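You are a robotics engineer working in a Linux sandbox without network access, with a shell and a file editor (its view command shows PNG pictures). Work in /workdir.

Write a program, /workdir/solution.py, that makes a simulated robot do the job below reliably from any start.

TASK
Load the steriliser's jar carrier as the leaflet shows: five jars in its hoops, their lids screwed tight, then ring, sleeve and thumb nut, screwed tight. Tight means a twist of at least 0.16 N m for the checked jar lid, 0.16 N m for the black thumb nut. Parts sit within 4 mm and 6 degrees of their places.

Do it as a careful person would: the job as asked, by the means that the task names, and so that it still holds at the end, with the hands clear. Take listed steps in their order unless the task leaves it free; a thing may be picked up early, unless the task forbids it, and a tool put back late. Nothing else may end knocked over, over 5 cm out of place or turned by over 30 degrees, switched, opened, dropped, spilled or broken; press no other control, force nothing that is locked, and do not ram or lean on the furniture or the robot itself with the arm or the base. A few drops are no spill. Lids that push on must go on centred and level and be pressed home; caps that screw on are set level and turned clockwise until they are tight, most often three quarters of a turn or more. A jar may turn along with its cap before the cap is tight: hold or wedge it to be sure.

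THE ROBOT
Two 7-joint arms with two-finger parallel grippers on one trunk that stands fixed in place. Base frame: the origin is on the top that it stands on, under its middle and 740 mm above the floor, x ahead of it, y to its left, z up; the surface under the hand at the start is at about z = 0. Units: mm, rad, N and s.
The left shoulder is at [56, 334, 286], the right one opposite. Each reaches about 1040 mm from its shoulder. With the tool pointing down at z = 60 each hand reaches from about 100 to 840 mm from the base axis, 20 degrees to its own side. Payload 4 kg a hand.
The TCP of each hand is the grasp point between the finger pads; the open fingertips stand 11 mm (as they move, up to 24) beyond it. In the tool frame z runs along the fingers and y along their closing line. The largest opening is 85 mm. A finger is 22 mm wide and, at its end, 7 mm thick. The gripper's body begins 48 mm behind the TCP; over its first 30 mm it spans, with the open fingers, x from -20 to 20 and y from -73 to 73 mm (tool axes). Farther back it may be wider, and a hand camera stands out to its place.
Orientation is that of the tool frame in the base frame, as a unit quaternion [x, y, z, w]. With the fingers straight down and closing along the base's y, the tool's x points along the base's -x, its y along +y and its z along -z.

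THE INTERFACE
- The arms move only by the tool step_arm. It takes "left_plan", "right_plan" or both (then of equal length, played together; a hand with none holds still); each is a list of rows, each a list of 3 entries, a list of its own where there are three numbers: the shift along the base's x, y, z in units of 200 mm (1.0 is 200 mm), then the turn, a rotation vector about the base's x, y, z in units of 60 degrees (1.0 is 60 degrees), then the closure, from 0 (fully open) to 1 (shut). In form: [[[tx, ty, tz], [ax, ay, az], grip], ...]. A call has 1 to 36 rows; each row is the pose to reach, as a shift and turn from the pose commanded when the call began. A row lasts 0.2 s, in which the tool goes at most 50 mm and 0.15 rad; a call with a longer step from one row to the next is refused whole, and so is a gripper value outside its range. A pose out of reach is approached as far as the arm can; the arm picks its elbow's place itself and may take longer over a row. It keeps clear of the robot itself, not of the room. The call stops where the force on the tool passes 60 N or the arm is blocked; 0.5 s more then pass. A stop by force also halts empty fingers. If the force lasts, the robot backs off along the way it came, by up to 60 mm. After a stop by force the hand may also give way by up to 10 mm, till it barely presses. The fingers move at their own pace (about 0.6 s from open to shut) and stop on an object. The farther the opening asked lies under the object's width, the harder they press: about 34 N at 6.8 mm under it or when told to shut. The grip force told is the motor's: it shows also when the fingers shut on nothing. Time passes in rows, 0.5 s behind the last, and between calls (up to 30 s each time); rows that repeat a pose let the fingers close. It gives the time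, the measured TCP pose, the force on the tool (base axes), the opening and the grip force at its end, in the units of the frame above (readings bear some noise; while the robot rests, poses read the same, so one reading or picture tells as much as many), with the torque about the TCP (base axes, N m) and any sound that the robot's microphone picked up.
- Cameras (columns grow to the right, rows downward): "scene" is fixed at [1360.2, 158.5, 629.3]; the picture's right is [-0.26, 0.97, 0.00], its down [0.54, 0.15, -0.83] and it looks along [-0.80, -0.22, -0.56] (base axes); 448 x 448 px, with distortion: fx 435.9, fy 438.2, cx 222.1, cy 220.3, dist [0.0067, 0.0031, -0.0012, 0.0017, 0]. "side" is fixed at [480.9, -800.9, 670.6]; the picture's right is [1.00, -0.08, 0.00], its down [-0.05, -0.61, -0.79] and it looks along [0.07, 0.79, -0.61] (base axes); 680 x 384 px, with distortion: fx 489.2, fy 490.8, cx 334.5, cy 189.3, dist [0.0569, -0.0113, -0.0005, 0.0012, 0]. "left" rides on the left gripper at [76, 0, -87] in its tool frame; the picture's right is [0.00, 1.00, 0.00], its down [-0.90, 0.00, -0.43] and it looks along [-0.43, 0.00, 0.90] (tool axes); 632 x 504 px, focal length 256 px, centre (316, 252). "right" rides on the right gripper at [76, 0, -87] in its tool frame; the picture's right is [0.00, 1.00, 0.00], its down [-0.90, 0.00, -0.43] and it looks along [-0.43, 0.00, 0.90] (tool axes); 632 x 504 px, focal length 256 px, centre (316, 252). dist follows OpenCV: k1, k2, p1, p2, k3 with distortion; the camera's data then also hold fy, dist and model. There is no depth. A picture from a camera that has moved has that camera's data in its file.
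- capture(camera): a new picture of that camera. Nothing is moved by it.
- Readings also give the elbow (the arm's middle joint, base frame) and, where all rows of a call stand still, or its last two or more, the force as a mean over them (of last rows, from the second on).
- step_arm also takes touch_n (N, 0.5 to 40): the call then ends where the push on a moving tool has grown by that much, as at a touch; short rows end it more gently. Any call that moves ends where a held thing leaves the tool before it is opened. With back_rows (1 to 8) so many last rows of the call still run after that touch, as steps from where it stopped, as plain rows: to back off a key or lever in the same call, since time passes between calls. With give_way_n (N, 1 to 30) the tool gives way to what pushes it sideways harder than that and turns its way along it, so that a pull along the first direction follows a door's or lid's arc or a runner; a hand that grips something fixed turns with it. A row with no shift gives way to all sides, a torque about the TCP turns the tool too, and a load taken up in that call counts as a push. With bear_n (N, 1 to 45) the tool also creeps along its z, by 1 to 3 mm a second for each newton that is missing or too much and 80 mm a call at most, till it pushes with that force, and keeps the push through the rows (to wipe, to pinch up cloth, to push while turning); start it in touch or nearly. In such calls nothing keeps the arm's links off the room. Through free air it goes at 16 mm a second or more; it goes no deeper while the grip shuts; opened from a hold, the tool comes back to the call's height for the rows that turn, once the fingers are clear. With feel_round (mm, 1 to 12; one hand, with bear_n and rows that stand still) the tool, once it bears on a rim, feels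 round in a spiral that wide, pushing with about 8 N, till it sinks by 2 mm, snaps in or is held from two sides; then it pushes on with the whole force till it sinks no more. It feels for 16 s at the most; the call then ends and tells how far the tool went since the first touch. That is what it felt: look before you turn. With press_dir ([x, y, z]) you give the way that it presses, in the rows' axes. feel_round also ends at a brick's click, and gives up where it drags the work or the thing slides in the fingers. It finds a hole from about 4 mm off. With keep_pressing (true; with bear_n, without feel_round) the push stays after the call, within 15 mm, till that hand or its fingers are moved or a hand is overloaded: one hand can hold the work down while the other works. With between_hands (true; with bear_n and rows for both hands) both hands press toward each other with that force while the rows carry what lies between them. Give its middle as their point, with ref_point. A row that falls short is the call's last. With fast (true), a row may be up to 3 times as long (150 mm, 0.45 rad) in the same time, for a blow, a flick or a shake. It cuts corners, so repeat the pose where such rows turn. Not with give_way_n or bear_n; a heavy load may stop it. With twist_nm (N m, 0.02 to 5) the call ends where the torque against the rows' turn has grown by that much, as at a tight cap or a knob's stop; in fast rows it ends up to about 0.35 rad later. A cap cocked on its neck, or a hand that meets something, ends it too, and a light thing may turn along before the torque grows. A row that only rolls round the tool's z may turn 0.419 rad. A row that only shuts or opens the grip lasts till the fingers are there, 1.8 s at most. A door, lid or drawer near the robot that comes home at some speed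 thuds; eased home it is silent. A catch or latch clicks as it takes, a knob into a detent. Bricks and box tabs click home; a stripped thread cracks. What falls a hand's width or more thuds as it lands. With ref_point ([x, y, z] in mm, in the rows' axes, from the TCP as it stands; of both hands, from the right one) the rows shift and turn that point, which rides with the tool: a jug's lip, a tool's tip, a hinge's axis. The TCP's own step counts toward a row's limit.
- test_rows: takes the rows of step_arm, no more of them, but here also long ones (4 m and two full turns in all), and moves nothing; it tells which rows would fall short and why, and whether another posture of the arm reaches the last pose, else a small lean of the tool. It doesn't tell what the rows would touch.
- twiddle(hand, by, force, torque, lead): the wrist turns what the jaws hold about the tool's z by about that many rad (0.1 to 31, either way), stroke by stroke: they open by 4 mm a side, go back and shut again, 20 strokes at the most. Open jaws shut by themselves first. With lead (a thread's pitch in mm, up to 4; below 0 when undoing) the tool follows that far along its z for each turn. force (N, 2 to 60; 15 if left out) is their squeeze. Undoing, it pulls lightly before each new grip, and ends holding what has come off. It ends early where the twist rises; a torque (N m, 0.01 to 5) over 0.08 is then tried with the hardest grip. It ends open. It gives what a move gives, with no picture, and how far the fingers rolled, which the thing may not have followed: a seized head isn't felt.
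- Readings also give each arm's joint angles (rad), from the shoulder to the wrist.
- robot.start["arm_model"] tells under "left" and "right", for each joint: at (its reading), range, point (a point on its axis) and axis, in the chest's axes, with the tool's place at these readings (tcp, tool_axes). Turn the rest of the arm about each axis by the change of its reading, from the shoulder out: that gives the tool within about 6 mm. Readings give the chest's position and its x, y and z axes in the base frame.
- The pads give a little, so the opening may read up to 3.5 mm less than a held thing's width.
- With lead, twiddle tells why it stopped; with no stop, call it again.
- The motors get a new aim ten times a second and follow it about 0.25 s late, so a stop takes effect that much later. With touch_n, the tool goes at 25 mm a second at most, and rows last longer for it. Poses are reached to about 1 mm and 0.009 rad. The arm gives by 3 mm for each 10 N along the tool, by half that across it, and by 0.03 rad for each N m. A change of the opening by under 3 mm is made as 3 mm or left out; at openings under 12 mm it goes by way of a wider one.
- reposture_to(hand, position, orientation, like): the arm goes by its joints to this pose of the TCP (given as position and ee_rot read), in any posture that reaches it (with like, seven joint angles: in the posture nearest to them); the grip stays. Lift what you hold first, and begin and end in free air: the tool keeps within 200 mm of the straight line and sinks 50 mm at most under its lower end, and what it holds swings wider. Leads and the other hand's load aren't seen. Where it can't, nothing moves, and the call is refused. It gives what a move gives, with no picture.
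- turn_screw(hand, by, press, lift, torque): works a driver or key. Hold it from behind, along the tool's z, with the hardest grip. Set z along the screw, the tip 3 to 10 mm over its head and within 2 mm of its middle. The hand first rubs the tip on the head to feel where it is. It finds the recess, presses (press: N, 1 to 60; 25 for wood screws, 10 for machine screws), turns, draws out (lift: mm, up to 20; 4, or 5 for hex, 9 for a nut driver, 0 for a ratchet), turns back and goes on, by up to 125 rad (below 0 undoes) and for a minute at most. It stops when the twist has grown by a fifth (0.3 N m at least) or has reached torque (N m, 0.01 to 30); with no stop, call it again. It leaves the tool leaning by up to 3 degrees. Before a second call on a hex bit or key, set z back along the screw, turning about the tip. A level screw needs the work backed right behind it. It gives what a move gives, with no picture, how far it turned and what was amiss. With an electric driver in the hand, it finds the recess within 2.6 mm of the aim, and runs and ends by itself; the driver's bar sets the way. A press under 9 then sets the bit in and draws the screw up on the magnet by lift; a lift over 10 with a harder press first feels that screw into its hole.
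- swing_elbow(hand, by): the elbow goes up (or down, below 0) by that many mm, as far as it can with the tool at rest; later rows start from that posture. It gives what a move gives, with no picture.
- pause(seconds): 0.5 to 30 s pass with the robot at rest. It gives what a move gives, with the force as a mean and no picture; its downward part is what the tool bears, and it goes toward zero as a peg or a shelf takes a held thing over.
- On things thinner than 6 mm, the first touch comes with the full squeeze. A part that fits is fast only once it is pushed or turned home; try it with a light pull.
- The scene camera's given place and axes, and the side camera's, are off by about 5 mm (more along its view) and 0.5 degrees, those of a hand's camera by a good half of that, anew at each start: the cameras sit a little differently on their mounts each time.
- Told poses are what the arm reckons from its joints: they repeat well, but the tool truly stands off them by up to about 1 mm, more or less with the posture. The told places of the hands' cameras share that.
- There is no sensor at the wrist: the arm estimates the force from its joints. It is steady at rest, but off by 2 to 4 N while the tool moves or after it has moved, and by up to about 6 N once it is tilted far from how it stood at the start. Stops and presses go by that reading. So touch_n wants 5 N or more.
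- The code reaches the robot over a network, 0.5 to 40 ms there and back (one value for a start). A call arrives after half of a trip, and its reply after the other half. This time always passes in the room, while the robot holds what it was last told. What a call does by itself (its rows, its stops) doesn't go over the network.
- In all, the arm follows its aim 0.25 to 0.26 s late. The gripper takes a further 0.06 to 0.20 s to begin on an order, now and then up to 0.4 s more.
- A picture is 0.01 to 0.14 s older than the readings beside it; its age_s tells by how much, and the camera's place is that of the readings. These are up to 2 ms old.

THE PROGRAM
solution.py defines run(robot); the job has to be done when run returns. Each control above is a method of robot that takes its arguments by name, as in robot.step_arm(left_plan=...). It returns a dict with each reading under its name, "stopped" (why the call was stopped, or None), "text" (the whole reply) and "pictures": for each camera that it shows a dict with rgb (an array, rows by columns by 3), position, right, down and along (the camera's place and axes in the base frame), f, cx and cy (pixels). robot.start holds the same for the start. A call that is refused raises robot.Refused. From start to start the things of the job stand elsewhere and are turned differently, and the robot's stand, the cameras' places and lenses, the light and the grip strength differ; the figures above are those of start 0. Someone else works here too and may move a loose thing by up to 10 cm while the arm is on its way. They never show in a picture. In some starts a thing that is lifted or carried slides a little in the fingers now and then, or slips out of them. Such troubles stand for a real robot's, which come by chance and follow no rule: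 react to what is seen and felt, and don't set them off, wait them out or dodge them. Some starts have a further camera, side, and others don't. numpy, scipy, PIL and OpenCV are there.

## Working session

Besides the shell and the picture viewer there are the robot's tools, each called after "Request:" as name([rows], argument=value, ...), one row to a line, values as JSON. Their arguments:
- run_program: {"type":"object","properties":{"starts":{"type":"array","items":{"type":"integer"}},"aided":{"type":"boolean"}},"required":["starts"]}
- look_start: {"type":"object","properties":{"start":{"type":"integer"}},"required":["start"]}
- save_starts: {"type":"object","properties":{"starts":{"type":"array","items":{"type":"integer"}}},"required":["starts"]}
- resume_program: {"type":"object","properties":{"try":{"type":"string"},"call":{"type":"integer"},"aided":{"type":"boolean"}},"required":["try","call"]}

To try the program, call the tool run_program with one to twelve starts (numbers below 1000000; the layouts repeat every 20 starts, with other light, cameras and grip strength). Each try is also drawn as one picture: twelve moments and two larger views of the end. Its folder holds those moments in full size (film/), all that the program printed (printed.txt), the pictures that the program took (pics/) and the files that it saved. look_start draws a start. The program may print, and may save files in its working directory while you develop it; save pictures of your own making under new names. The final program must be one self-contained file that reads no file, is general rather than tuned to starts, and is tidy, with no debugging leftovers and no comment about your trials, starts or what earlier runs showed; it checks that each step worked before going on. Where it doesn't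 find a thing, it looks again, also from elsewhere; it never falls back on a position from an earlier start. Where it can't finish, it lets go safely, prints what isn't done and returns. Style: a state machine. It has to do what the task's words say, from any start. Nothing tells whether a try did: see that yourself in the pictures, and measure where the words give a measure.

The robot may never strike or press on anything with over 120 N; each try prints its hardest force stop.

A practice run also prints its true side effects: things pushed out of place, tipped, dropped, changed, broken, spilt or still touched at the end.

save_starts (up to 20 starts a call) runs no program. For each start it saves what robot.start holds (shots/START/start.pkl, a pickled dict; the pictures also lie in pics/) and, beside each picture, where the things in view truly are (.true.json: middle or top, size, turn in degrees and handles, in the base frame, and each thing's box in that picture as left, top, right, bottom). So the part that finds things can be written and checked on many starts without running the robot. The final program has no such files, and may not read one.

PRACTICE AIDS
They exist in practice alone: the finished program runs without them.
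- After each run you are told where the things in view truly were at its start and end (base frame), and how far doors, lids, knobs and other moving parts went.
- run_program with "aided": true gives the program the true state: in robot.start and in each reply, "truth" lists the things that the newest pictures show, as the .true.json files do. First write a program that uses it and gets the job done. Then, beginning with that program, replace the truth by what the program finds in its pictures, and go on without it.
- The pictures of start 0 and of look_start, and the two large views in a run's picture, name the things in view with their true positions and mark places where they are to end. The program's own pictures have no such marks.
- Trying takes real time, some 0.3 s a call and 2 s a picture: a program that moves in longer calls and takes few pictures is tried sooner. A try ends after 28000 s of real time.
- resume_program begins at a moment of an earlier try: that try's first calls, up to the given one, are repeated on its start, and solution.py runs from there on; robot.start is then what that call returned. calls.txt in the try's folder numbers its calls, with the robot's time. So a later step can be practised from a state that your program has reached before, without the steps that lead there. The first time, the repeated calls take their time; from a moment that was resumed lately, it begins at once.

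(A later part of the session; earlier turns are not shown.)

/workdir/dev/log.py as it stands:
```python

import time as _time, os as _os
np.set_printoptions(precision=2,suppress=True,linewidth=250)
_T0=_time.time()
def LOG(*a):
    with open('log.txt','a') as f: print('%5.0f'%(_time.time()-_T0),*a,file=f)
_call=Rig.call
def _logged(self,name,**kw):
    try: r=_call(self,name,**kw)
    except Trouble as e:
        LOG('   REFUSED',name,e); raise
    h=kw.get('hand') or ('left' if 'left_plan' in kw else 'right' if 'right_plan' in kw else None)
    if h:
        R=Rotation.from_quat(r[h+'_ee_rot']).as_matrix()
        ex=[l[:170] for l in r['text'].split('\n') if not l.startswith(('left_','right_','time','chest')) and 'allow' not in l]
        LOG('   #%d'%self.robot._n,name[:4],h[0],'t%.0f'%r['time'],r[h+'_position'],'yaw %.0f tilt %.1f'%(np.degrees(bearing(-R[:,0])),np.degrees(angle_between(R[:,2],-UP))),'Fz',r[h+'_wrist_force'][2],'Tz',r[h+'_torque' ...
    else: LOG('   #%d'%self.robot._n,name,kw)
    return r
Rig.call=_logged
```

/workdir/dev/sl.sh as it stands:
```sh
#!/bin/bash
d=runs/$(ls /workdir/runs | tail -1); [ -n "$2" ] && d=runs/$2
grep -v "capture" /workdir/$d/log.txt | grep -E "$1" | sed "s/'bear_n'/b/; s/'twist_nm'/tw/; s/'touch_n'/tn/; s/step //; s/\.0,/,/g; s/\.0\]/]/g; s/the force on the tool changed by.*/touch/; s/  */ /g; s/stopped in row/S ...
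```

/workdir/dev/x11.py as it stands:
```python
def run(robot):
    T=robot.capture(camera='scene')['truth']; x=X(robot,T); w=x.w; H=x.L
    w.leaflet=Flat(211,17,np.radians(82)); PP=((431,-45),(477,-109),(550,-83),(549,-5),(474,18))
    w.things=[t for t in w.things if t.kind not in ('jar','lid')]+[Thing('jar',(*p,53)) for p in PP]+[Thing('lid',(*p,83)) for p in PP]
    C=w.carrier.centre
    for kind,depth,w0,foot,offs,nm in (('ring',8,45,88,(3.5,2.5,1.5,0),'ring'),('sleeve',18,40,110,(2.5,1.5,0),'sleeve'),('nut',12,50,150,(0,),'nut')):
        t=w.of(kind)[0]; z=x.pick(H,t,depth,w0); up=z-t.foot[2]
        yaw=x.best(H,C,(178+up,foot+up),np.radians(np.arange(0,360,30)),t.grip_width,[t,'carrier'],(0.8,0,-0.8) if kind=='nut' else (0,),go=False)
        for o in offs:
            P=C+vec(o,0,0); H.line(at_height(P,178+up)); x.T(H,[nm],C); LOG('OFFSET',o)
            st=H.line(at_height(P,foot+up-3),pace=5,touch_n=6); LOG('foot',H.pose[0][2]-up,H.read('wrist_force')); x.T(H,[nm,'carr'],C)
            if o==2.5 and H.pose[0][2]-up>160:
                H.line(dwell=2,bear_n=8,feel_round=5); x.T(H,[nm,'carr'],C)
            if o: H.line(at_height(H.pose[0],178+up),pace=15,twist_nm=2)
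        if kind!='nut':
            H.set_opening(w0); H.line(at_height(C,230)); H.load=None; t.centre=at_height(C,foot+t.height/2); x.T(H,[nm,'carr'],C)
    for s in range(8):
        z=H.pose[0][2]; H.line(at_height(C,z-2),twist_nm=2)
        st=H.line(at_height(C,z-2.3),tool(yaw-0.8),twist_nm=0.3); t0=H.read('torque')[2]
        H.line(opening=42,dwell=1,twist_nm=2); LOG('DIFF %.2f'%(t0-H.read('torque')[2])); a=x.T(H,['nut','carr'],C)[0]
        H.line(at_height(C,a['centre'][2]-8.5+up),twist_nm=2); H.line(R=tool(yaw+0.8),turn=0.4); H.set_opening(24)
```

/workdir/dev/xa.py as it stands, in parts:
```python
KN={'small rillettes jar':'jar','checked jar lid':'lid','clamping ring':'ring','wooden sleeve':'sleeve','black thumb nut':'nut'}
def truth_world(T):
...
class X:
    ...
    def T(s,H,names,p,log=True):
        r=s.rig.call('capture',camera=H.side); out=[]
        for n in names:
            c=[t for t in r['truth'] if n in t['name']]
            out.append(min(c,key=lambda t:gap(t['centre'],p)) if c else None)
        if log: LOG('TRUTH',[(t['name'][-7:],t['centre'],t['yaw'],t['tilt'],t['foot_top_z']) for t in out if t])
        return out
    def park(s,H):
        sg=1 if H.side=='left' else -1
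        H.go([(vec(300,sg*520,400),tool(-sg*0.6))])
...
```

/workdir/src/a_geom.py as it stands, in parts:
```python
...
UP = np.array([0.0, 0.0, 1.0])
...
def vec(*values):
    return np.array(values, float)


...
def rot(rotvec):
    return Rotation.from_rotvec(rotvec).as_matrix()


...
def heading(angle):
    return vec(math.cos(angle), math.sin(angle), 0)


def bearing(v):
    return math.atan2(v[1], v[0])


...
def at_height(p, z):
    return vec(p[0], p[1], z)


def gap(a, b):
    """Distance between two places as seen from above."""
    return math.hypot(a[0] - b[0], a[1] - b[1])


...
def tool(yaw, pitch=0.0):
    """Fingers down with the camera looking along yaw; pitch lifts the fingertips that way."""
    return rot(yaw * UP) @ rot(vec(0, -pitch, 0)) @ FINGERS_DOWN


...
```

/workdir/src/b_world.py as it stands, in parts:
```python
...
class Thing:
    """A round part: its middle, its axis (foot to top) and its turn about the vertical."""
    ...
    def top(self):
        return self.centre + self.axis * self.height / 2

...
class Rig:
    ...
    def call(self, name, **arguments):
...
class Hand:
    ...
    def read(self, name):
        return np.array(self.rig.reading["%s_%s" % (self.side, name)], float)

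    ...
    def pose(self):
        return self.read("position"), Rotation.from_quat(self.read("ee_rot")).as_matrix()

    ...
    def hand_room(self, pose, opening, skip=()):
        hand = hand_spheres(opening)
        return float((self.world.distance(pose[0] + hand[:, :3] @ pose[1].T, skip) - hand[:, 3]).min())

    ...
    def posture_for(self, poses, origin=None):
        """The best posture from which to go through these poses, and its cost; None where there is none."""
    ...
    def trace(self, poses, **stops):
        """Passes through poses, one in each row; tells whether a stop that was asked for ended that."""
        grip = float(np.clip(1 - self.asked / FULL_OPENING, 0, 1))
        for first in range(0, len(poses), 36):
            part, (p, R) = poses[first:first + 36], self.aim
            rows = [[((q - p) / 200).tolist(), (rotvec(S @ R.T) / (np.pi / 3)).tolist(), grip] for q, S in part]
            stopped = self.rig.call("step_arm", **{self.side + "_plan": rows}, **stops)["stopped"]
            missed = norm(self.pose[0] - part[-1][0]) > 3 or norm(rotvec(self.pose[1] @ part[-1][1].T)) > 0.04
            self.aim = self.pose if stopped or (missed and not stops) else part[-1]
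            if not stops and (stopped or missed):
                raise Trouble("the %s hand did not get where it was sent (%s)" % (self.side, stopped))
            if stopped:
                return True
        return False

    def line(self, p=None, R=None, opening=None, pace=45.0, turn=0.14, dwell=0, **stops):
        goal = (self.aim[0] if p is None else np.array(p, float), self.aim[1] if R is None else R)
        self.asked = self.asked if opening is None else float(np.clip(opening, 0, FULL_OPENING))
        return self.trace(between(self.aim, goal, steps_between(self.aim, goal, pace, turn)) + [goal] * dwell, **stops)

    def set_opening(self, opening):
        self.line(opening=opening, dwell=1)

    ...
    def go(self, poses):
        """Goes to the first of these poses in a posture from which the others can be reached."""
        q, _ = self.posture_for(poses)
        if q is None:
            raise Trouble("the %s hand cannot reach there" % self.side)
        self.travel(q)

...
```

View /workdir/v/m.png

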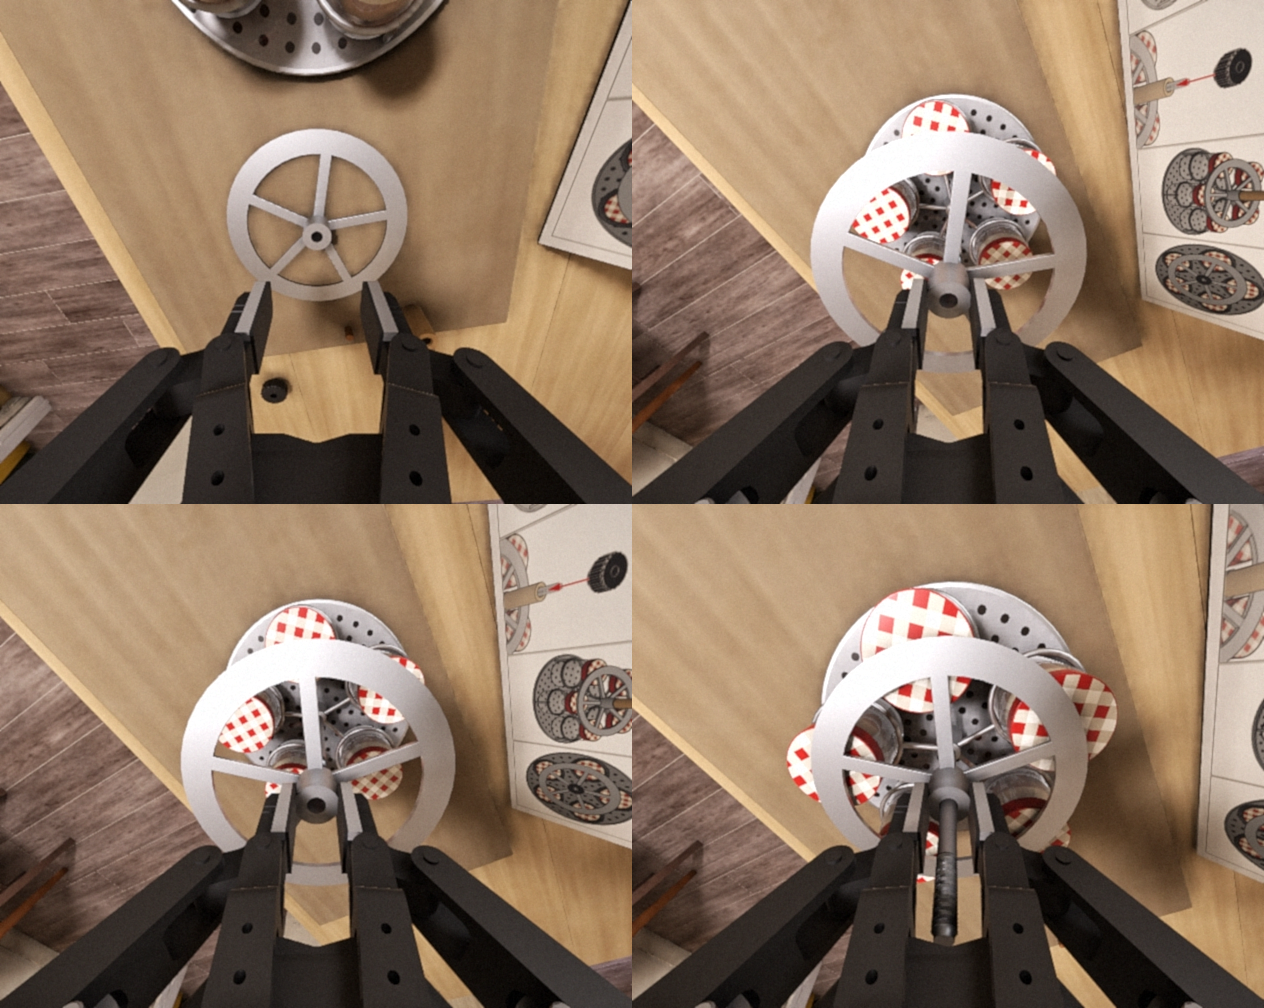

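```bash
cd /workdir; sed -i 's/self.aim = self.pose if stopped or (missed and not stops) else part\[-1\]/self.aim = self.pose if stopped or "bear_n" in stops or (missed and not stops) else part[-1]/' src/b_world.py; python3 - <<'E'
s=open('dev/x11.py').read()
s=s.replace("('ring',8,45,88,(3.5,2.5,1.5,0),'ring'),","").replace("    C=w.carrier.centre\n","    C=w.carrier.centre; H.set_opening(45); H.line(at_height(C,215),twist_nm=2); x.T(H,['ring'],C)\n").replace("(2.5,1.5,0)","(1.5,2.5,0)")
open('dev/x11.py','w').write(s)
E
cat src/a_geom.py src/b_world.py dev/log.py dev/xa.py dev/x11.py > solution.py; sed -n 458,461p runs/018_start2/calls.txt
```

```text
458 585.2 s capture
459 594.1 s step_arm
460 594.2 s capture
461 594.9 s step_arm
```

Request:
resume_program(try="018_start2", call=460, aided=true)

```text
start 2: the program ran to its end; ended at 726 s after 100 calls; force stops 0; side effects: st nut is still touched; picture: runs/019_start2/film.png
truly, at the start (base frame, mm): jar carrier middle [497.0, -46.0, 92.0], turned 91.0 degrees; small rillettes jar middle [501.0, -232.0, 45.0], turned -100.0 degrees; small rillettes jar middle [698.0, -251.0, 45.0], turned -104.0 degrees; small rillettes jar middle [687.0, -343.0, 45.0], turned -146.0 degrees; small rillettes jar middle [541.0, -355.0, 45.0], turned -153.0 degrees; small rillettes jar middle [672.0, -166.0, 45.0], turned -97.0 degrees; clamping ring middle [527.0, 161.0, 23.0], turned 91.0 degrees; wooden sleeve middle [451.0, 264.0, 32.0], turned -75.0 degrees; checked jar lid middle [650.0, -72.0, 17.0], turned -16.0 degrees; checked jar lid middle [665.0, 3.0, 17.0], turned 91.0 degrees; checked jar lid middle [664.0, 88.0, 17.0], turned 91.0 degrees; checked jar lid middle [662.0, 173.0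, 17.0], turned 91.0 degrees; checked jar lid middle [685.0, 346.0, 5.0], turned 111.0 degrees; black thumb nut middle [614.0, 359.0, 9.0], turned 176.0 degrees; jar board middle [532.0, -45.0, 13.0], turned 91.0 degrees; leaflet middle [211.0, 17.0, 133.0], turned 82.0 degrees
truly, at the end (base frame, mm): jar carrier middle [497.0, -46.0, 92.0], turned 91.0 degrees; small rillettes jar middle [431.0, -46.0, 53.0], turned -61.0 degrees; small rillettes jar middle [550.0, -83.0, 53.0], turned -92.0 degrees; small rillettes jar middle [475.0, 18.0, 53.0], turned 112.0 degrees; small rillettes jar middle [550.0, -5.0, 53.0], turned 169.0 degrees; small rillettes jar middle [477.0, -110.0, 53.0], turned 160.0 degrees; clamping ring middle [497.0, -45.0, 99.0], turned 83.0 degrees; wooden sleeve middle [498.0, -46.0, 130.0], turned -109.0 degrees; checked jar lid middle [431.0, -46.0, 83.0], turned -36.0 degrees; checked jar lid middle [477.0, -110.0, 83.0], turned -134.0 degrees; checked jar lid middle [550.0, -83.0, 83.0], turned 87.0 degrees; checked jar lid middle [550.0, -5.0, 83.0], turned 96.0 degrees; checked jar lid middle [475.0, 18.0, 83.0], turned -68.0 degrees; black thumb nut middle [497.0, -46.0, 165.0], turned 146.0 degrees; jar board middle [532.0, -45.0, 13.0], turned 91.0 degrees; leaflet middle [211.0, 17.0, 133.0], turned 82.0 degrees
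```

```bash
cd /workdir; dev/sl.sh "TRUTH|OFFSET|foot|DIFF|feel|touch_n|twist_nm': 0.3|held" | sed 's/TRUTH //; s/, (.carrier., \[497, -46, 92\], 91, 0, \[12, 171\])//' | cut -c1-250
```

```text
 72 [('ng ring', [497, -45, 99], 83, 0, [88, 110])]
 78 [(' sleeve', [451, 264, 32], -75, 0, [12, 52])]
 95 [(' sleeve', [499, -46, 197], -114, 0, [177, 217])]
 95 OFFSET 1.5
 98 #17 l t612 [498.1, -45.7, 215.9] yaw 60 tilt 0.1 Fz 2.7 Tz 0.01 w 20.0 34.1 {tn: 6} STOP 4 : touch
 98 foot 169.9 [-1.3 -0.3 2.7]
 98 [(' sleeve', [499, -46, 190], -114, 0, [170, 210])]
 102 [(' sleeve', [500, -46, 198], -114, 0, [178, 218])]
 102 OFFSET 2.5
 105 #22 l t615 [499.7, -46.5, 216.9] yaw 60 tilt 0.1 Fz -0.7 Tz 0.11 w 20.0 34.0 {tn: 6} STOP 4 : touch
 105 foot 170.9 [-1.4 1.3 -0.7]
 106 [(' sleeve', [500, -47, 191], -114, 0, [171, 211])]
 126 #24 l t622 [497, -45.6, 155.9] yaw 60 tilt 0.1 Fz 3.8 Tz 0.07 w 19.6 33.4 {b: 8, 'feel_round': 5} the left tool went since the first touch: [-2.5, 0.7, -61.1] STOP 3 : it sank and bears again, or is held from two sides; the commanded pose is now
 127 [(' sleeve', [498, -46, 130], -112, 0, [110, 150])]
 132 [(' sleeve', [497, -46, 198], -111, 0, [178, 218])]
 132 OFFSET 0
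 141 #29 l t629 [497.1, -46, 155.7] yaw 60 tilt 0.1 Fz 4.0 Tz -0.01 w 19.6 34.0 {tn: 6} STOP 15 : touch
 141 foot 109.69999999999999 [-2. 0.6 4. ]
 142 [(' sleeve', [498, -46, 130], -109, 0, [110, 150])]
 147 [(' sleeve', [498, -46, 130], -109, 0, [110, 150])]
 152 [('umb nut', [614, 359, 9], 176, 0, [0, 17])]
 173 [('umb nut', [499, -45, 186], 152, 1, [177, 194])]
 173 OFFSET 0
 176 #44 l t648 [496.8, -46, 197.6] yaw 76 tilt 0.2 Fz 0.5 Tz 0.06 w 30.8 33.2 {tn: 6} STOP 4 : touch
 176 foot 169.29999999999998 [-1.7 -0.6 0.5]
 176 [('umb nut', [498, -45, 178], 152, 0, [169, 186])]
 189 #47 l t652 [496.9, -45.6, 195.9] yaw -16 tilt 0.3 Fz 0.8 Tz 0.1 w 30.8 32.9 {tw: 0.3}
 192 DIFF 0.00
 192 [('umb nut', [497, -46, 167], 63, 0, [159, 176])]
 216 #54 l t660 [497.4, -46.1, 186.9] yaw -16 tilt 0.1 Fz 4.2 Tz 0.07 w 31.2 33.3 {tw: 0.3}
 218 DIFF 0.04
 219 [('umb nut', [497, -46, 167], -29, 0, [158, 175])]
 241 #61 l t670 [496.7, -46.1, 187.7] yaw -16 tilt 0.4 Fz 2.5 Tz 0.01 w 30.8 33.3 {tw: 0.3}
 243 DIFF -0.03
 244 [('umb nut', [497, -46, 166], -121, 0, [158, 175])]
 267 #68 l t679 [496.4, -45.9, 186.3] yaw -16 tilt 0.3 Fz 3.2 Tz 0.04 w 31.2 33.3 {tw: 0.3}
 270 DIFF -0.05
 270 [('umb nut', [497, -46, 166], 148, 0, [158, 175])]
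 299 #75 l t689 [497, -46.2, 186.1] yaw -16 tilt 0.4 Fz 3.5 Tz 0.14 w 31.2 33.2 {tw: 0.3}
 301 DIFF 0.05
 302 [('umb nut', [497, -46, 166], 57, 0, [157, 174])]
 327 #82 l t699 [497.3, -46.5, 186.1] yaw -16 tilt 0.2 Fz 3.0 Tz -0.02 w 31.2 32.6 {tw: 0.3}
 329 DIFF -0.02
 330 [('umb nut', [497, -46, 165], -34, 0, [157, 174])]
 355 #89 l t709 [497.4, -46.3, 185.2] yaw -16 tilt 0.3 Fz 4.9 Tz 0.08 w 31.2 32.7 {tw: 0.3}
 358 DIFF 0.07
 358 [('umb nut', [497, -46, 165], -124, 0, [157, 174])]
 385 #96 l t719 [497.2, -46.3, 185.1] yaw -16 tilt 0.2 Fz 1.7 Tz 0.23 w 31.2 32.7 {tw: 0.3}
 389 DIFF 0.03
 390 [('umb nut', [497, -46, 165], 146, 0, [156, 173])]
```

```bash
cd /workdir; cat > dev/x12.py <<'E'
def run(robot):
    T=robot.capture(camera='scene')['truth']; x=X(robot,T); w=x.w; H=x.L; C=w.carrier.centre; yaw=bearing(-H.pose[1][:,0])-0.8
    for i in range(4):
        r=x.rig.call('twiddle',hand='left',by=20,lead=1.5,torque=0.25,force=15); print(r['text'][-600:] if i==0 else '', r['stopped'],[k for k in r if not k.startswith(('left','right'))]); a=x.T(H,['nut','carr','ring'],C)[0]
        if a['foot_top_z'][0]<=150: break
    H.aim=H.pose; H.asked=H.opening; z=H.pose[0][2]
    for s,tw in enumerate((0.2,0.25,0.3)):
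        H.line(at_height(C,z),tool(yaw+0.5),opening=42,turn=0.14); H.set_opening(23)
        st=H.line(at_height(C,z),tool(yaw-0.3),turn=0.05,twist_nm=tw); t0=H.read('torque')[2]
        H.line(opening=42,dwell=1,twist_nm=2); LOG('DIFF %.2f'%(t0-H.read('torque')[2])); a=x.T(H,['nut','carr','ring'],C)[0]
    H.line(at_height(C,260)); x.T(H,['nut','carr','ring'],C)
E
cat src/a_geom.py src/b_world.py dev/log.py dev/xa.py dev/x12.py > solution.py; tail -1 runs/019_start2/calls.txt
```

```text
560 725.6 s step_arm
```

Request:
resume_program(try="019_start2", call=560, aided=true)

```text
start 2: the program ran to its end; ended at 898 s after 26 calls; force stops 0; side effects: none; picture: runs/020_start2/film.png
truly, at the start (base frame, mm): jar carrier middle [497.0, -46.0, 92.0], turned 91.0 degrees; small rillettes jar middle [501.0, -232.0, 45.0], turned -100.0 degrees; small rillettes jar middle [698.0, -251.0, 45.0], turned -104.0 degrees; small rillettes jar middle [687.0, -343.0, 45.0], turned -146.0 degrees; small rillettes jar middle [541.0, -355.0, 45.0], turned -153.0 degrees; small rillettes jar middle [672.0, -166.0, 45.0], turned -97.0 degrees; clamping ring middle [527.0, 161.0, 23.0], turned 91.0 degrees; wooden sleeve middle [451.0, 264.0, 32.0], turned -75.0 degrees; checked jar lid middle [650.0, -72.0, 17.0], turned -16.0 degrees; checked jar lid middle [665.0, 3.0, 17.0], turned 91.0 degrees; checked jar lid middle [664.0, 88.0, 17.0], turned 91.0 degrees; checked jar lid middle [662.0, 173.0, 17.0], turned 91.0 degrees; checked jar lid middle [685.0, 346.0, 5.0], turned 111.0 degrees; black thumb nut middle [614.0, 359.0, 9.0], turned 176.0 degrees; jar board middle [532.0, -45.0, 13.0], turned 91.0 degrees; leaflet middle [211.0,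 17.0, 133.0], turned 82.0 degrees
truly, at the end (base frame, mm): jar carrier middle [497.0, -46.0, 92.0], turned 91.0 degrees; small rillettes jar middle [431.0, -46.0, 53.0], turned -61.0 degrees; small rillettes jar middle [550.0, -83.0, 53.0], turned -92.0 degrees; small rillettes jar middle [475.0, 18.0, 53.0], turned 112.0 degrees; small rillettes jar middle [550.0, -5.0, 53.0], turned 169.0 degrees; small rillettes jar middle [477.0, -110.0, 53.0], turned 160.0 degrees; clamping ring middle [497.0, -45.0, 99.0], turned 83.0 degrees; wooden sleeve middle [498.0, -46.0, 130.0], turned -109.0 degrees; checked jar lid middle [431.0, -46.0, 83.0], turned -36.0 degrees; checked jar lid middle [477.0, -110.0, 83.0], turned -134.0 degrees; checked jar lid middle [550.0, -83.0, 83.0], turned 87.0 degrees; checked jar lid middle [550.0, -5.0, 83.0], turned 96.0 degrees; checked jar lid middle [475.0, 18.0, 83.0], turned -68.0 degrees; black thumb nut middle [497.0, -46.0, 160.0], turned 64.0 degrees; jar board middle [532.0, -45.0, 13.0], turned 91.0 degrees; leaflet middle [211.0, 17.0, 133.0], turned 82.0 degrees
per_force: 0.1
left_joint angles: [0.372, 0.852, -0.754, 1.162, 0.571, 1.333, 2.841]
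left_elbow: [355.0, 223.1, 567.0]
right_position: [300.0, -519.9, 400.0]
right_ee_rot: [-0.298, 0.954, -0.001, 0.001]
right_wrist_force: [1.0, 0.5, 1.3]
right_mean force: [0.99, 0.53, 1.26]
right_torque: [-0.17, 0.25, 0.06]
right_gripper_width: 36.8
right_gripper_force: 0.1
right_joint angles: [-0.579, -0.024, 0.093, 1.585, 0.002, 1.578, -1.864]
right_elbow: [48.9, -328.9, 705.9]
chest position: [-0.1, 0.1, 285.8]
chest axes: [[1.0, 0.0, 0.0], [0.0, 1.0, 0.0], [0.0, 0.0, 1.0]]
fingers rolled: 14.661
strokes: 6 None ['stopped', 'text', 'time', 'chest position', 'chest axes', 'fingers rolled', 'strokes', 'truth', 'pictures']
 the twist at the wrist rose to the torque asked for ['stopped', 'text', 'time', 'chest position', 'chest axes', 'fingers rolled', 'strokes', 'truth', 'pictures']
 the twist at the wrist rose to the torque asked for ['stopped', 'text', 'time', 'chest position', 'chest axes', 'fingers rolled', 'strokes', 'truth', 'pictures']
 the twist at the wrist rose to the torque asked for ['stopped', 'text', 'time', 'chest position', 'chest axes', 'fingers rolled', 'strokes', 'truth', 'pictures']
```

```bash
cd /workdir; dev/sl.sh "." | sed 's/TRUTH //; s/, (.carrier., \[497, -46, 92\], 91, 0, \[12, 171\])//' | cut -c1-350
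```

```text
 432 #3 twid l t789 [496.5, -46.1, 184.6] yaw -45 tilt 0.7 Fz 0.9 Tz 0.06 w 47.2 0.1 {'by': 20, 'lead': 1.5, 'torque': 0.25, 'force': 15} fingers rolled: 14.661 strokes: 6
 433 [('umb nut', [497, -46, 162], 30, 0, [153, 170]), ('ng ring', [497, -45, 99], 83, 0, [88, 110])]
 587 #5 twid l t856 [496.9, -44.8, 183.1] yaw 52 tilt 1.1 Fz 1.5 Tz 0.01 w 47.2 0.1 {'by': 20, 'lead': 1.5, 'torque': 0.25, 'force': 15} fingers rolled: 11.449 strokes: 6 stopped: the twist at the wrist rose to the torque asked for
 588 [('umb nut', [497, -46, 160], 66, 0, [151, 168]), ('ng ring', [497, -45, 99], 83, 0, [88, 110])]
 612 #7 twid l t868 [496.8, -45, 183.1] yaw 49 tilt 1.1 Fz 3.0 Tz 0.08 w 47.2 0.0 {'by': 20, 'lead': 1.5, 'torque': 0.25, 'force': 15} fingers rolled: 0.035 strokes: 2 stopped: the twist at the wrist rose to the torque asked for
 613 [('umb nut', [497, -46, 160], 64, 0, [151, 168]), ('ng ring', [497, -45, 99], 83, 0, [88, 110])]
 640 #9 twid l t879 [496.8, -45.5, 183.2] yaw 47 tilt 0.8 Fz 1.4 Tz 0.05 w 47.2 0.0 {'by': 20, 'lead': 1.5, 'torque': 0.25, 'force': 15} fingers rolled: 0.017 strokes: 2 stopped: the twist at the wrist rose to the torque asked for
 640 [('umb nut', [497, -46, 160], 63, 0, [151, 168]), ('ng ring', [497, -45, 99], 83, 0, [88, 110])]
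 641 #11 l t880 [496.9, -45.9, 184] yaw 59 tilt 0.3 Fz -0.4 Tz 0.03 w 42.0 0.0 
 647 #12 l t883 [496.7, -45.4, 182.8] yaw 59 tilt 0.1 Fz 0.4 Tz 0.01 w 32.1 33.2 
 650 #13 l t884 [496.8, -45.3, 183] yaw 57 tilt 0.1 Fz 0.4 Tz -0.21 w 31.6 33.0 {tw: 0.2} STOP 2 : the torque grew by the amount asked; the commanded pose is now the measured one
 653 #14 l t886 [496.8, -45.6, 182] yaw 58 tilt 0.1 Fz 0.6 Tz 0.09 w 41.6 0.0 {tw: 2}
 653 DIFF -0.30
 653 [('umb nut', [497, -46, 160], 64, 0, [151, 168]), ('ng ring', [497, -45, 99], 83, 0, [88, 110])]
 654 #16 l t886 [497.4, -46.6, 181.7] yaw 59 tilt 0.1 Fz 0.1 Tz 0.15 w 41.6 0.1 
 657 #17 l t888 [496.6, -45.9, 181.7] yaw 59 tilt 0.1 Fz 1.0 Tz 0.16 w 31.6 27.6 
 664 #18 l t890 [496.7, -45.8, 181.7] yaw 47 tilt 0.3 Fz 1.1 Tz -0.07 w 31.2 31.9 {tw: 0.25} STOP 6 : the torque grew by the amount asked; the commanded pose is now the measured one
 666 #19 l t891 [496.8, -45.8, 181.6] yaw 47 tilt 0.3 Fz 0.7 Tz 0.0 w 42.0 0.1 {tw: 2}
 666 DIFF -0.07
 666 [('umb nut', [497, -46, 160], 63, 0, [151, 168]), ('ng ring', [497, -45, 99], 83, 0, [88, 110])]
 667 #21 l t892 [497.2, -46.3, 183.8] yaw 59 tilt 0.2 Fz 0.7 Tz 0.06 w 42.0 0.2 
 672 #22 l t894 [496.7, -45.9, 183.7] yaw 59 tilt 0.4 Fz 0.6 Tz 0.05 w 32.1 32.8 
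 678 #23 l t896 [496.5, -46, 183.6] yaw 49 tilt 0.1 Fz 0.6 Tz -0.06 w 30.8 30.9 {tw: 0.3} STOP 6 : the torque grew by the amount asked; the commanded pose is now the measured one
 680 #24 l t897 [496.5, -45.9, 183.6] yaw 49 tilt 0.3 Fz 0.4 Tz 0.11 w 42.0 0.1 {tw: 2}
 680 DIFF -0.17
 680 [('umb nut', [497, -46, 160], 64, 0, [151, 168]), ('ng ring', [497, -45, 99], 83, 0, [88, 110])]
 681 #26 l t898 [496.9, -46.2, 260.2] yaw 49 tilt 0.1 Fz 0.9 Tz 0.03 w 42.0 0.1 
 682 [('umb nut', [497, -46, 160], 64, 0, [151, 168]), ('ng ring', [497, -45, 99], 83, 0, [88, 110])]
```

```bash
cd /workdir; cat > dev/x13.py <<'E'
import json
SURVEY={'right':[((430,-330),180,8),((590,-260),40,10),((470,-90),100,0)],'left':[((430,260),170,8),((620,260),-40,12),((560,90),-90,0)]}
def run(robot):
    x=X(robot); w=x.w; full=truth_world(robot.start['truth']); rec=[]
    rng=np.random.default_rng(int(abs(robot.start['left_position'][0])*10))
    def cap(cam,tag):
        r=x.rig.call('capture',camera=cam); rec.append(dict(n=robot._n,cam=cam,tag=tag,truth=r['truth']))
        json.dump(rec,open('rec.json','w')); return r['truth']
    w.leaflet=None
    for H in (x.L,x.R): H.line(at_height(H.pose[0],max(H.pose[0][2],320)))
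    x.park(x.L)
    for H in (x.R,x.L):
        for (a,b),yaw,pitch in SURVEY[H.side]:
            try: H.go([(vec(a,b,320),tool(np.radians(yaw),np.radians(pitch)))]); cap(H.side,'survey')
            except Trouble as e: LOG('TROUBLE',e,a,b)
        x.park(H)
    T=cap('scene','survey')
    if 'side' in robot.start['pictures']: cap('side','survey')
    for r in rec:
        for t in r['truth']:
            if t['name'] in KN and not any(gap(t['centre'],o.centre)<15 for o in w.things): w.things.append(Thing(KN[t['name']],t['centre']))
    w.leaflet=full.leaflet
    for t in w.things:
        if t.kind=='jar' and t.centre[2]<30: t.centre[2]=33
    for H in (x.R,x.L):
        C=w.carrier.centre; out=bearing(C-H.chain.shoulder)
        for dy,back in ((60,20),(180,-10),(-60,50)):
            yaw=out+np.radians(dy)
            try: H.go([(at_height(C-back*heading(yaw),215),tool(yaw))]); cap(H.side,'calib')
            except Trouble as e: LOG('TROUBLE',e,'calib',dy)
        mine=[t for t in w.things if (t.centre[1]>0)==(H.side=='left')]
        for t in sorted(mine,key=lambda t:bearing(t.centre-C)):
            z=t.top[2]+12; done=False; out=bearing(t.centre-H.chain.shoulder); cur=bearing(-H.pose[1][:,0])
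            for pitch in (0,15,30,40,50,-25,-40):
                for yaw in cur+np.radians([0,30,-30,60,-60,100,-100,180])+rng.uniform(-.3,.3):
                    R=rot(np.cross(UP,heading(out))*-np.radians(pitch))@tool(yaw); P=at_height(t.centre,z)
                    poses=[(P-100*R[:,2]+45*R[:,1],R),(P-45*R[:,2],R)]
                    if min(H.hand_room(p,85) for p in poses)<12 or H.posture_for(poses)[0] is None: continue
                    try:
                        H.go(poses); cap(H.side,['far',t.kind,t.centre.tolist()]); H.line(*poses[1]); cap(H.side,['near',t.kind,t.centre.tolist()]); done=True; break
                    except Trouble as e: LOG('TROUBLE',e,t)
                if done: break
            if not done: LOG('UNSEEN',t)
        x.park(H)
E
cat src/a_geom.py src/b_world.py dev/log.py dev/xa.py dev/x13.py > solution.py
```

```text
(no output)
```

Request:
run_program(starts=[21,38], aided=true)

```text
start 21: the program ran to its end; ended at 173 s after 90 calls; force stops 0; side effects: none; picture: runs/021_start21/film.png
truly, at the start (base frame, mm): jar carrier middle [534.0, 60.0, 92.0], turned 45.0 degrees; small rillettes jar middle [383.0, -266.0, 45.0], turned 58.0 degrees; small rillettes jar middle [639.0, -74.0, 45.0], turned 135.0 degrees; small rillettes jar middle [583.0, -131.0, 45.0], turned -54.0 degrees; small rillettes jar middle [335.0, -170.0, 45.0], turned 143.0 degrees; small rillettes jar middle [467.0, -120.0, 45.0], turned 45.0 degrees; clamping ring middle [704.0, 181.0, 23.0], turned 45.0 degrees; wooden sleeve middle [923.0, 128.0, 9.0], turned -119.0 degrees; checked jar lid middle [366.0, -83.0, 17.0], turned -168.0 degrees; checked jar lid middle [686.0, -28.0, 17.0], turned 45.0 degrees; checked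 jar lid middle [762.0, 24.0, 17.0], turned 141.0 degrees; checked jar lid middle [856.0, 80.0, 14.0], turned 140.0 degrees; checked jar lid middle [752.0, 425.0, 5.0], turned -11.0 degrees; black thumb nut middle [857.0, 294.0, 9.0], turned -96.0 degrees; leaflet middle [308.0, 216.0, 133.0], turned 50.0 degrees; jar board middle [559.0, 36.0, 13.0], turned 45.0 degrees
truly, at the end (base frame, mm): jar carrier middle [534.0, 60.0, 92.0], turned 45.0 degrees; small rillettes jar middle [383.0, -266.0, 45.0], turned 58.0 degrees; small rillettes jar middle [639.0, -74.0, 45.0], turned 135.0 degrees; small rillettes jar middle [583.0, -131.0, 45.0], turned -54.0 degrees; small rillettes jar middle [335.0, -170.0, 45.0], turned 143.0 degrees; small rillettes jar middle [467.0, -120.0, 45.0], turned 45.0 degrees; clamping ring middle [704.0, 181.0, 23.0], turned 45.0 degrees; wooden sleeve middle [923.0, 128.0, 9.0], turned -119.0 degrees; checked jar lid middle [366.0, -83.0, 17.0], turned -168.0 degrees; checked jar lid middle [686.0, -28.0, 17.0], turned 45.0 degrees; checked jar lid middle [762.0, 24.0, 17.0], turned 141.0 degrees; checked jar lid middle [856.0, 80.0, 14.0], turned 140.0 degrees; checked jar lid middle [752.0, 425.0, 5.0], turned -11.0 degrees; black thumb nut middle [857.0, 294.0, 9.0], turned -96.0 degrees; cheese mill crank middle [249.0, 804.0, 280.0], turned to -0.0 degrees (shut 0.0, open 360.0); cheese mill middle [249.0, 794.0, 245.0], turned -135.0 degrees
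truly, parts that move: cheese mill crank turns from 0 (shut) to 360 (open) degrees: -0 at the start, -0 to -0 on the way, -0 at the end

start 38: the program ran to its end; ended at 172 s after 88 calls; force stops 0; side effects: none; picture: runs/021_start38/film.png
truly, at the start (base frame, mm): jar carrier middle [428.0, 25.0, 92.0], turned 45.0 degrees; small rillettes jar middle [244.0, -362.0, 27.0], turned 140.0 degrees; small rillettes jar middle [304.0, -78.0, 45.0], turned -38.0 degrees; small rillettes jar middle [279.0, -201.0, 45.0], turned 100.0 degrees; small rillettes jar middle [172.0, -291.0, 27.0], turned -45.0 degrees; small rillettes jar middle [444.0, -215.0, 45.0], turned 1.0 degrees; clamping ring middle [619.0, 173.0, 23.0], turned -33.0 degrees; wooden sleeve middle [718.0, 251.0, 20.0], turned -55.0 degrees; checked jar lid middle [520.0, -124.0, 17.0], turned 45.0 degrees; checked jar lid middle [580.0, -63.0, 17.0], turned 45.0 degrees; checked jar lid middle [640.0, -3.0, 17.0], turned 45.0 degrees; checked jar lid middle [728.0, 37.0, 17.0], turned -27.0 degrees; checked jar lid middle [760.0, 117.0, 17.0], turned 45.0 degrees; black thumb nut middle [800.0, 166.0, 9.0], turned 132.0 degrees; leaflet middle [212.0, 181.0, 133.0], turned 42.0 degrees; jar board middle [453.0, 0.0, 13.0], turned 45.0 degrees
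truly, at the end (base frame, mm): jar carrier middle [428.0, 25.0, 92.0], turned 45.0 degrees; small rillettes jar middle [244.0, -362.0, 27.0], turned 140.0 degrees; small rillettes jar middle [304.0, -78.0, 45.0], turned -38.0 degrees; small rillettes jar middle [279.0, -201.0, 45.0], turned 100.0 degrees; small rillettes jar middle [172.0, -291.0, 27.0], turned -45.0 degrees; small rillettes jar middle [444.0, -215.0, 45.0], turned 1.0 degrees; clamping ring middle [619.0, 173.0, 23.0], turned -33.0 degrees; wooden sleeve middle [718.0, 251.0, 20.0], turned -55.0 degrees; checked jar lid middle [520.0, -124.0, 17.0], turned 45.0 degrees; checked jar lid middle [580.0, -63.0, 17.0], turned 45.0 degrees; checked jar lid middle [640.0, -3.0, 17.0], turned 45.0 degrees; checked jar lid middle [728.0, 37.0, 17.0], turned -27.0 degrees; checked jar lid middle [760.0, 117.0, 17.0], turned 45.0 degrees; black thumb nut middle [800.0, 166.0, 9.0], turned 132.0 degrees; cheese mill crank middle [143.0, 769.0, 280.0], turned to -0.0 degrees (shut 0.0, open 360.0); cheese mill middle [143.0, 759.0, 245.0], turned -135.0 degrees
truly, parts that move: nutcracker lever turns from 0 (shut) to 77 (open) degrees: 0 at the start, 0 to 0 on the way, 0 at the end; cheese mill crank turns from 0 (shut) to 360 (open) degrees: -0 at the start, -0 to -0 on the way, -0 at the end
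```

```bash
cd /workdir; for d in $(ls runs | tail -2); do echo $d; grep -E "TROUBLE|UNSEEN" runs/$d/log.txt | cut -c1-150; tail -1 runs/$d/log.txt | cut -c1-60; ls runs/$d/pics | wc -l; done; ls runs/$d/pics | head; python3 -c "
import json;r=json.load(open('runs/$d/rec.json'));print([(a['n'],a['cam']) for a in r[:5]])"
```

```text
021_start21
  191    #91 repo l t173 [300.3, 519.6, 400.5] yaw -34 tilt 
88
021_start38
  192    #89 repo l t172 [301.0, 519.7, 400.3] yaw -35 tilt 
88
000_left.json
000_left.png
000_right.json
000_right.png
000_scene.json
000_scene.png
000_side.json
000_side.png
007_right.json
007_right.png
[(6, 'right'), (8, 'right'), (10, 'right'), (13, 'left'), (15, 'left')]
```

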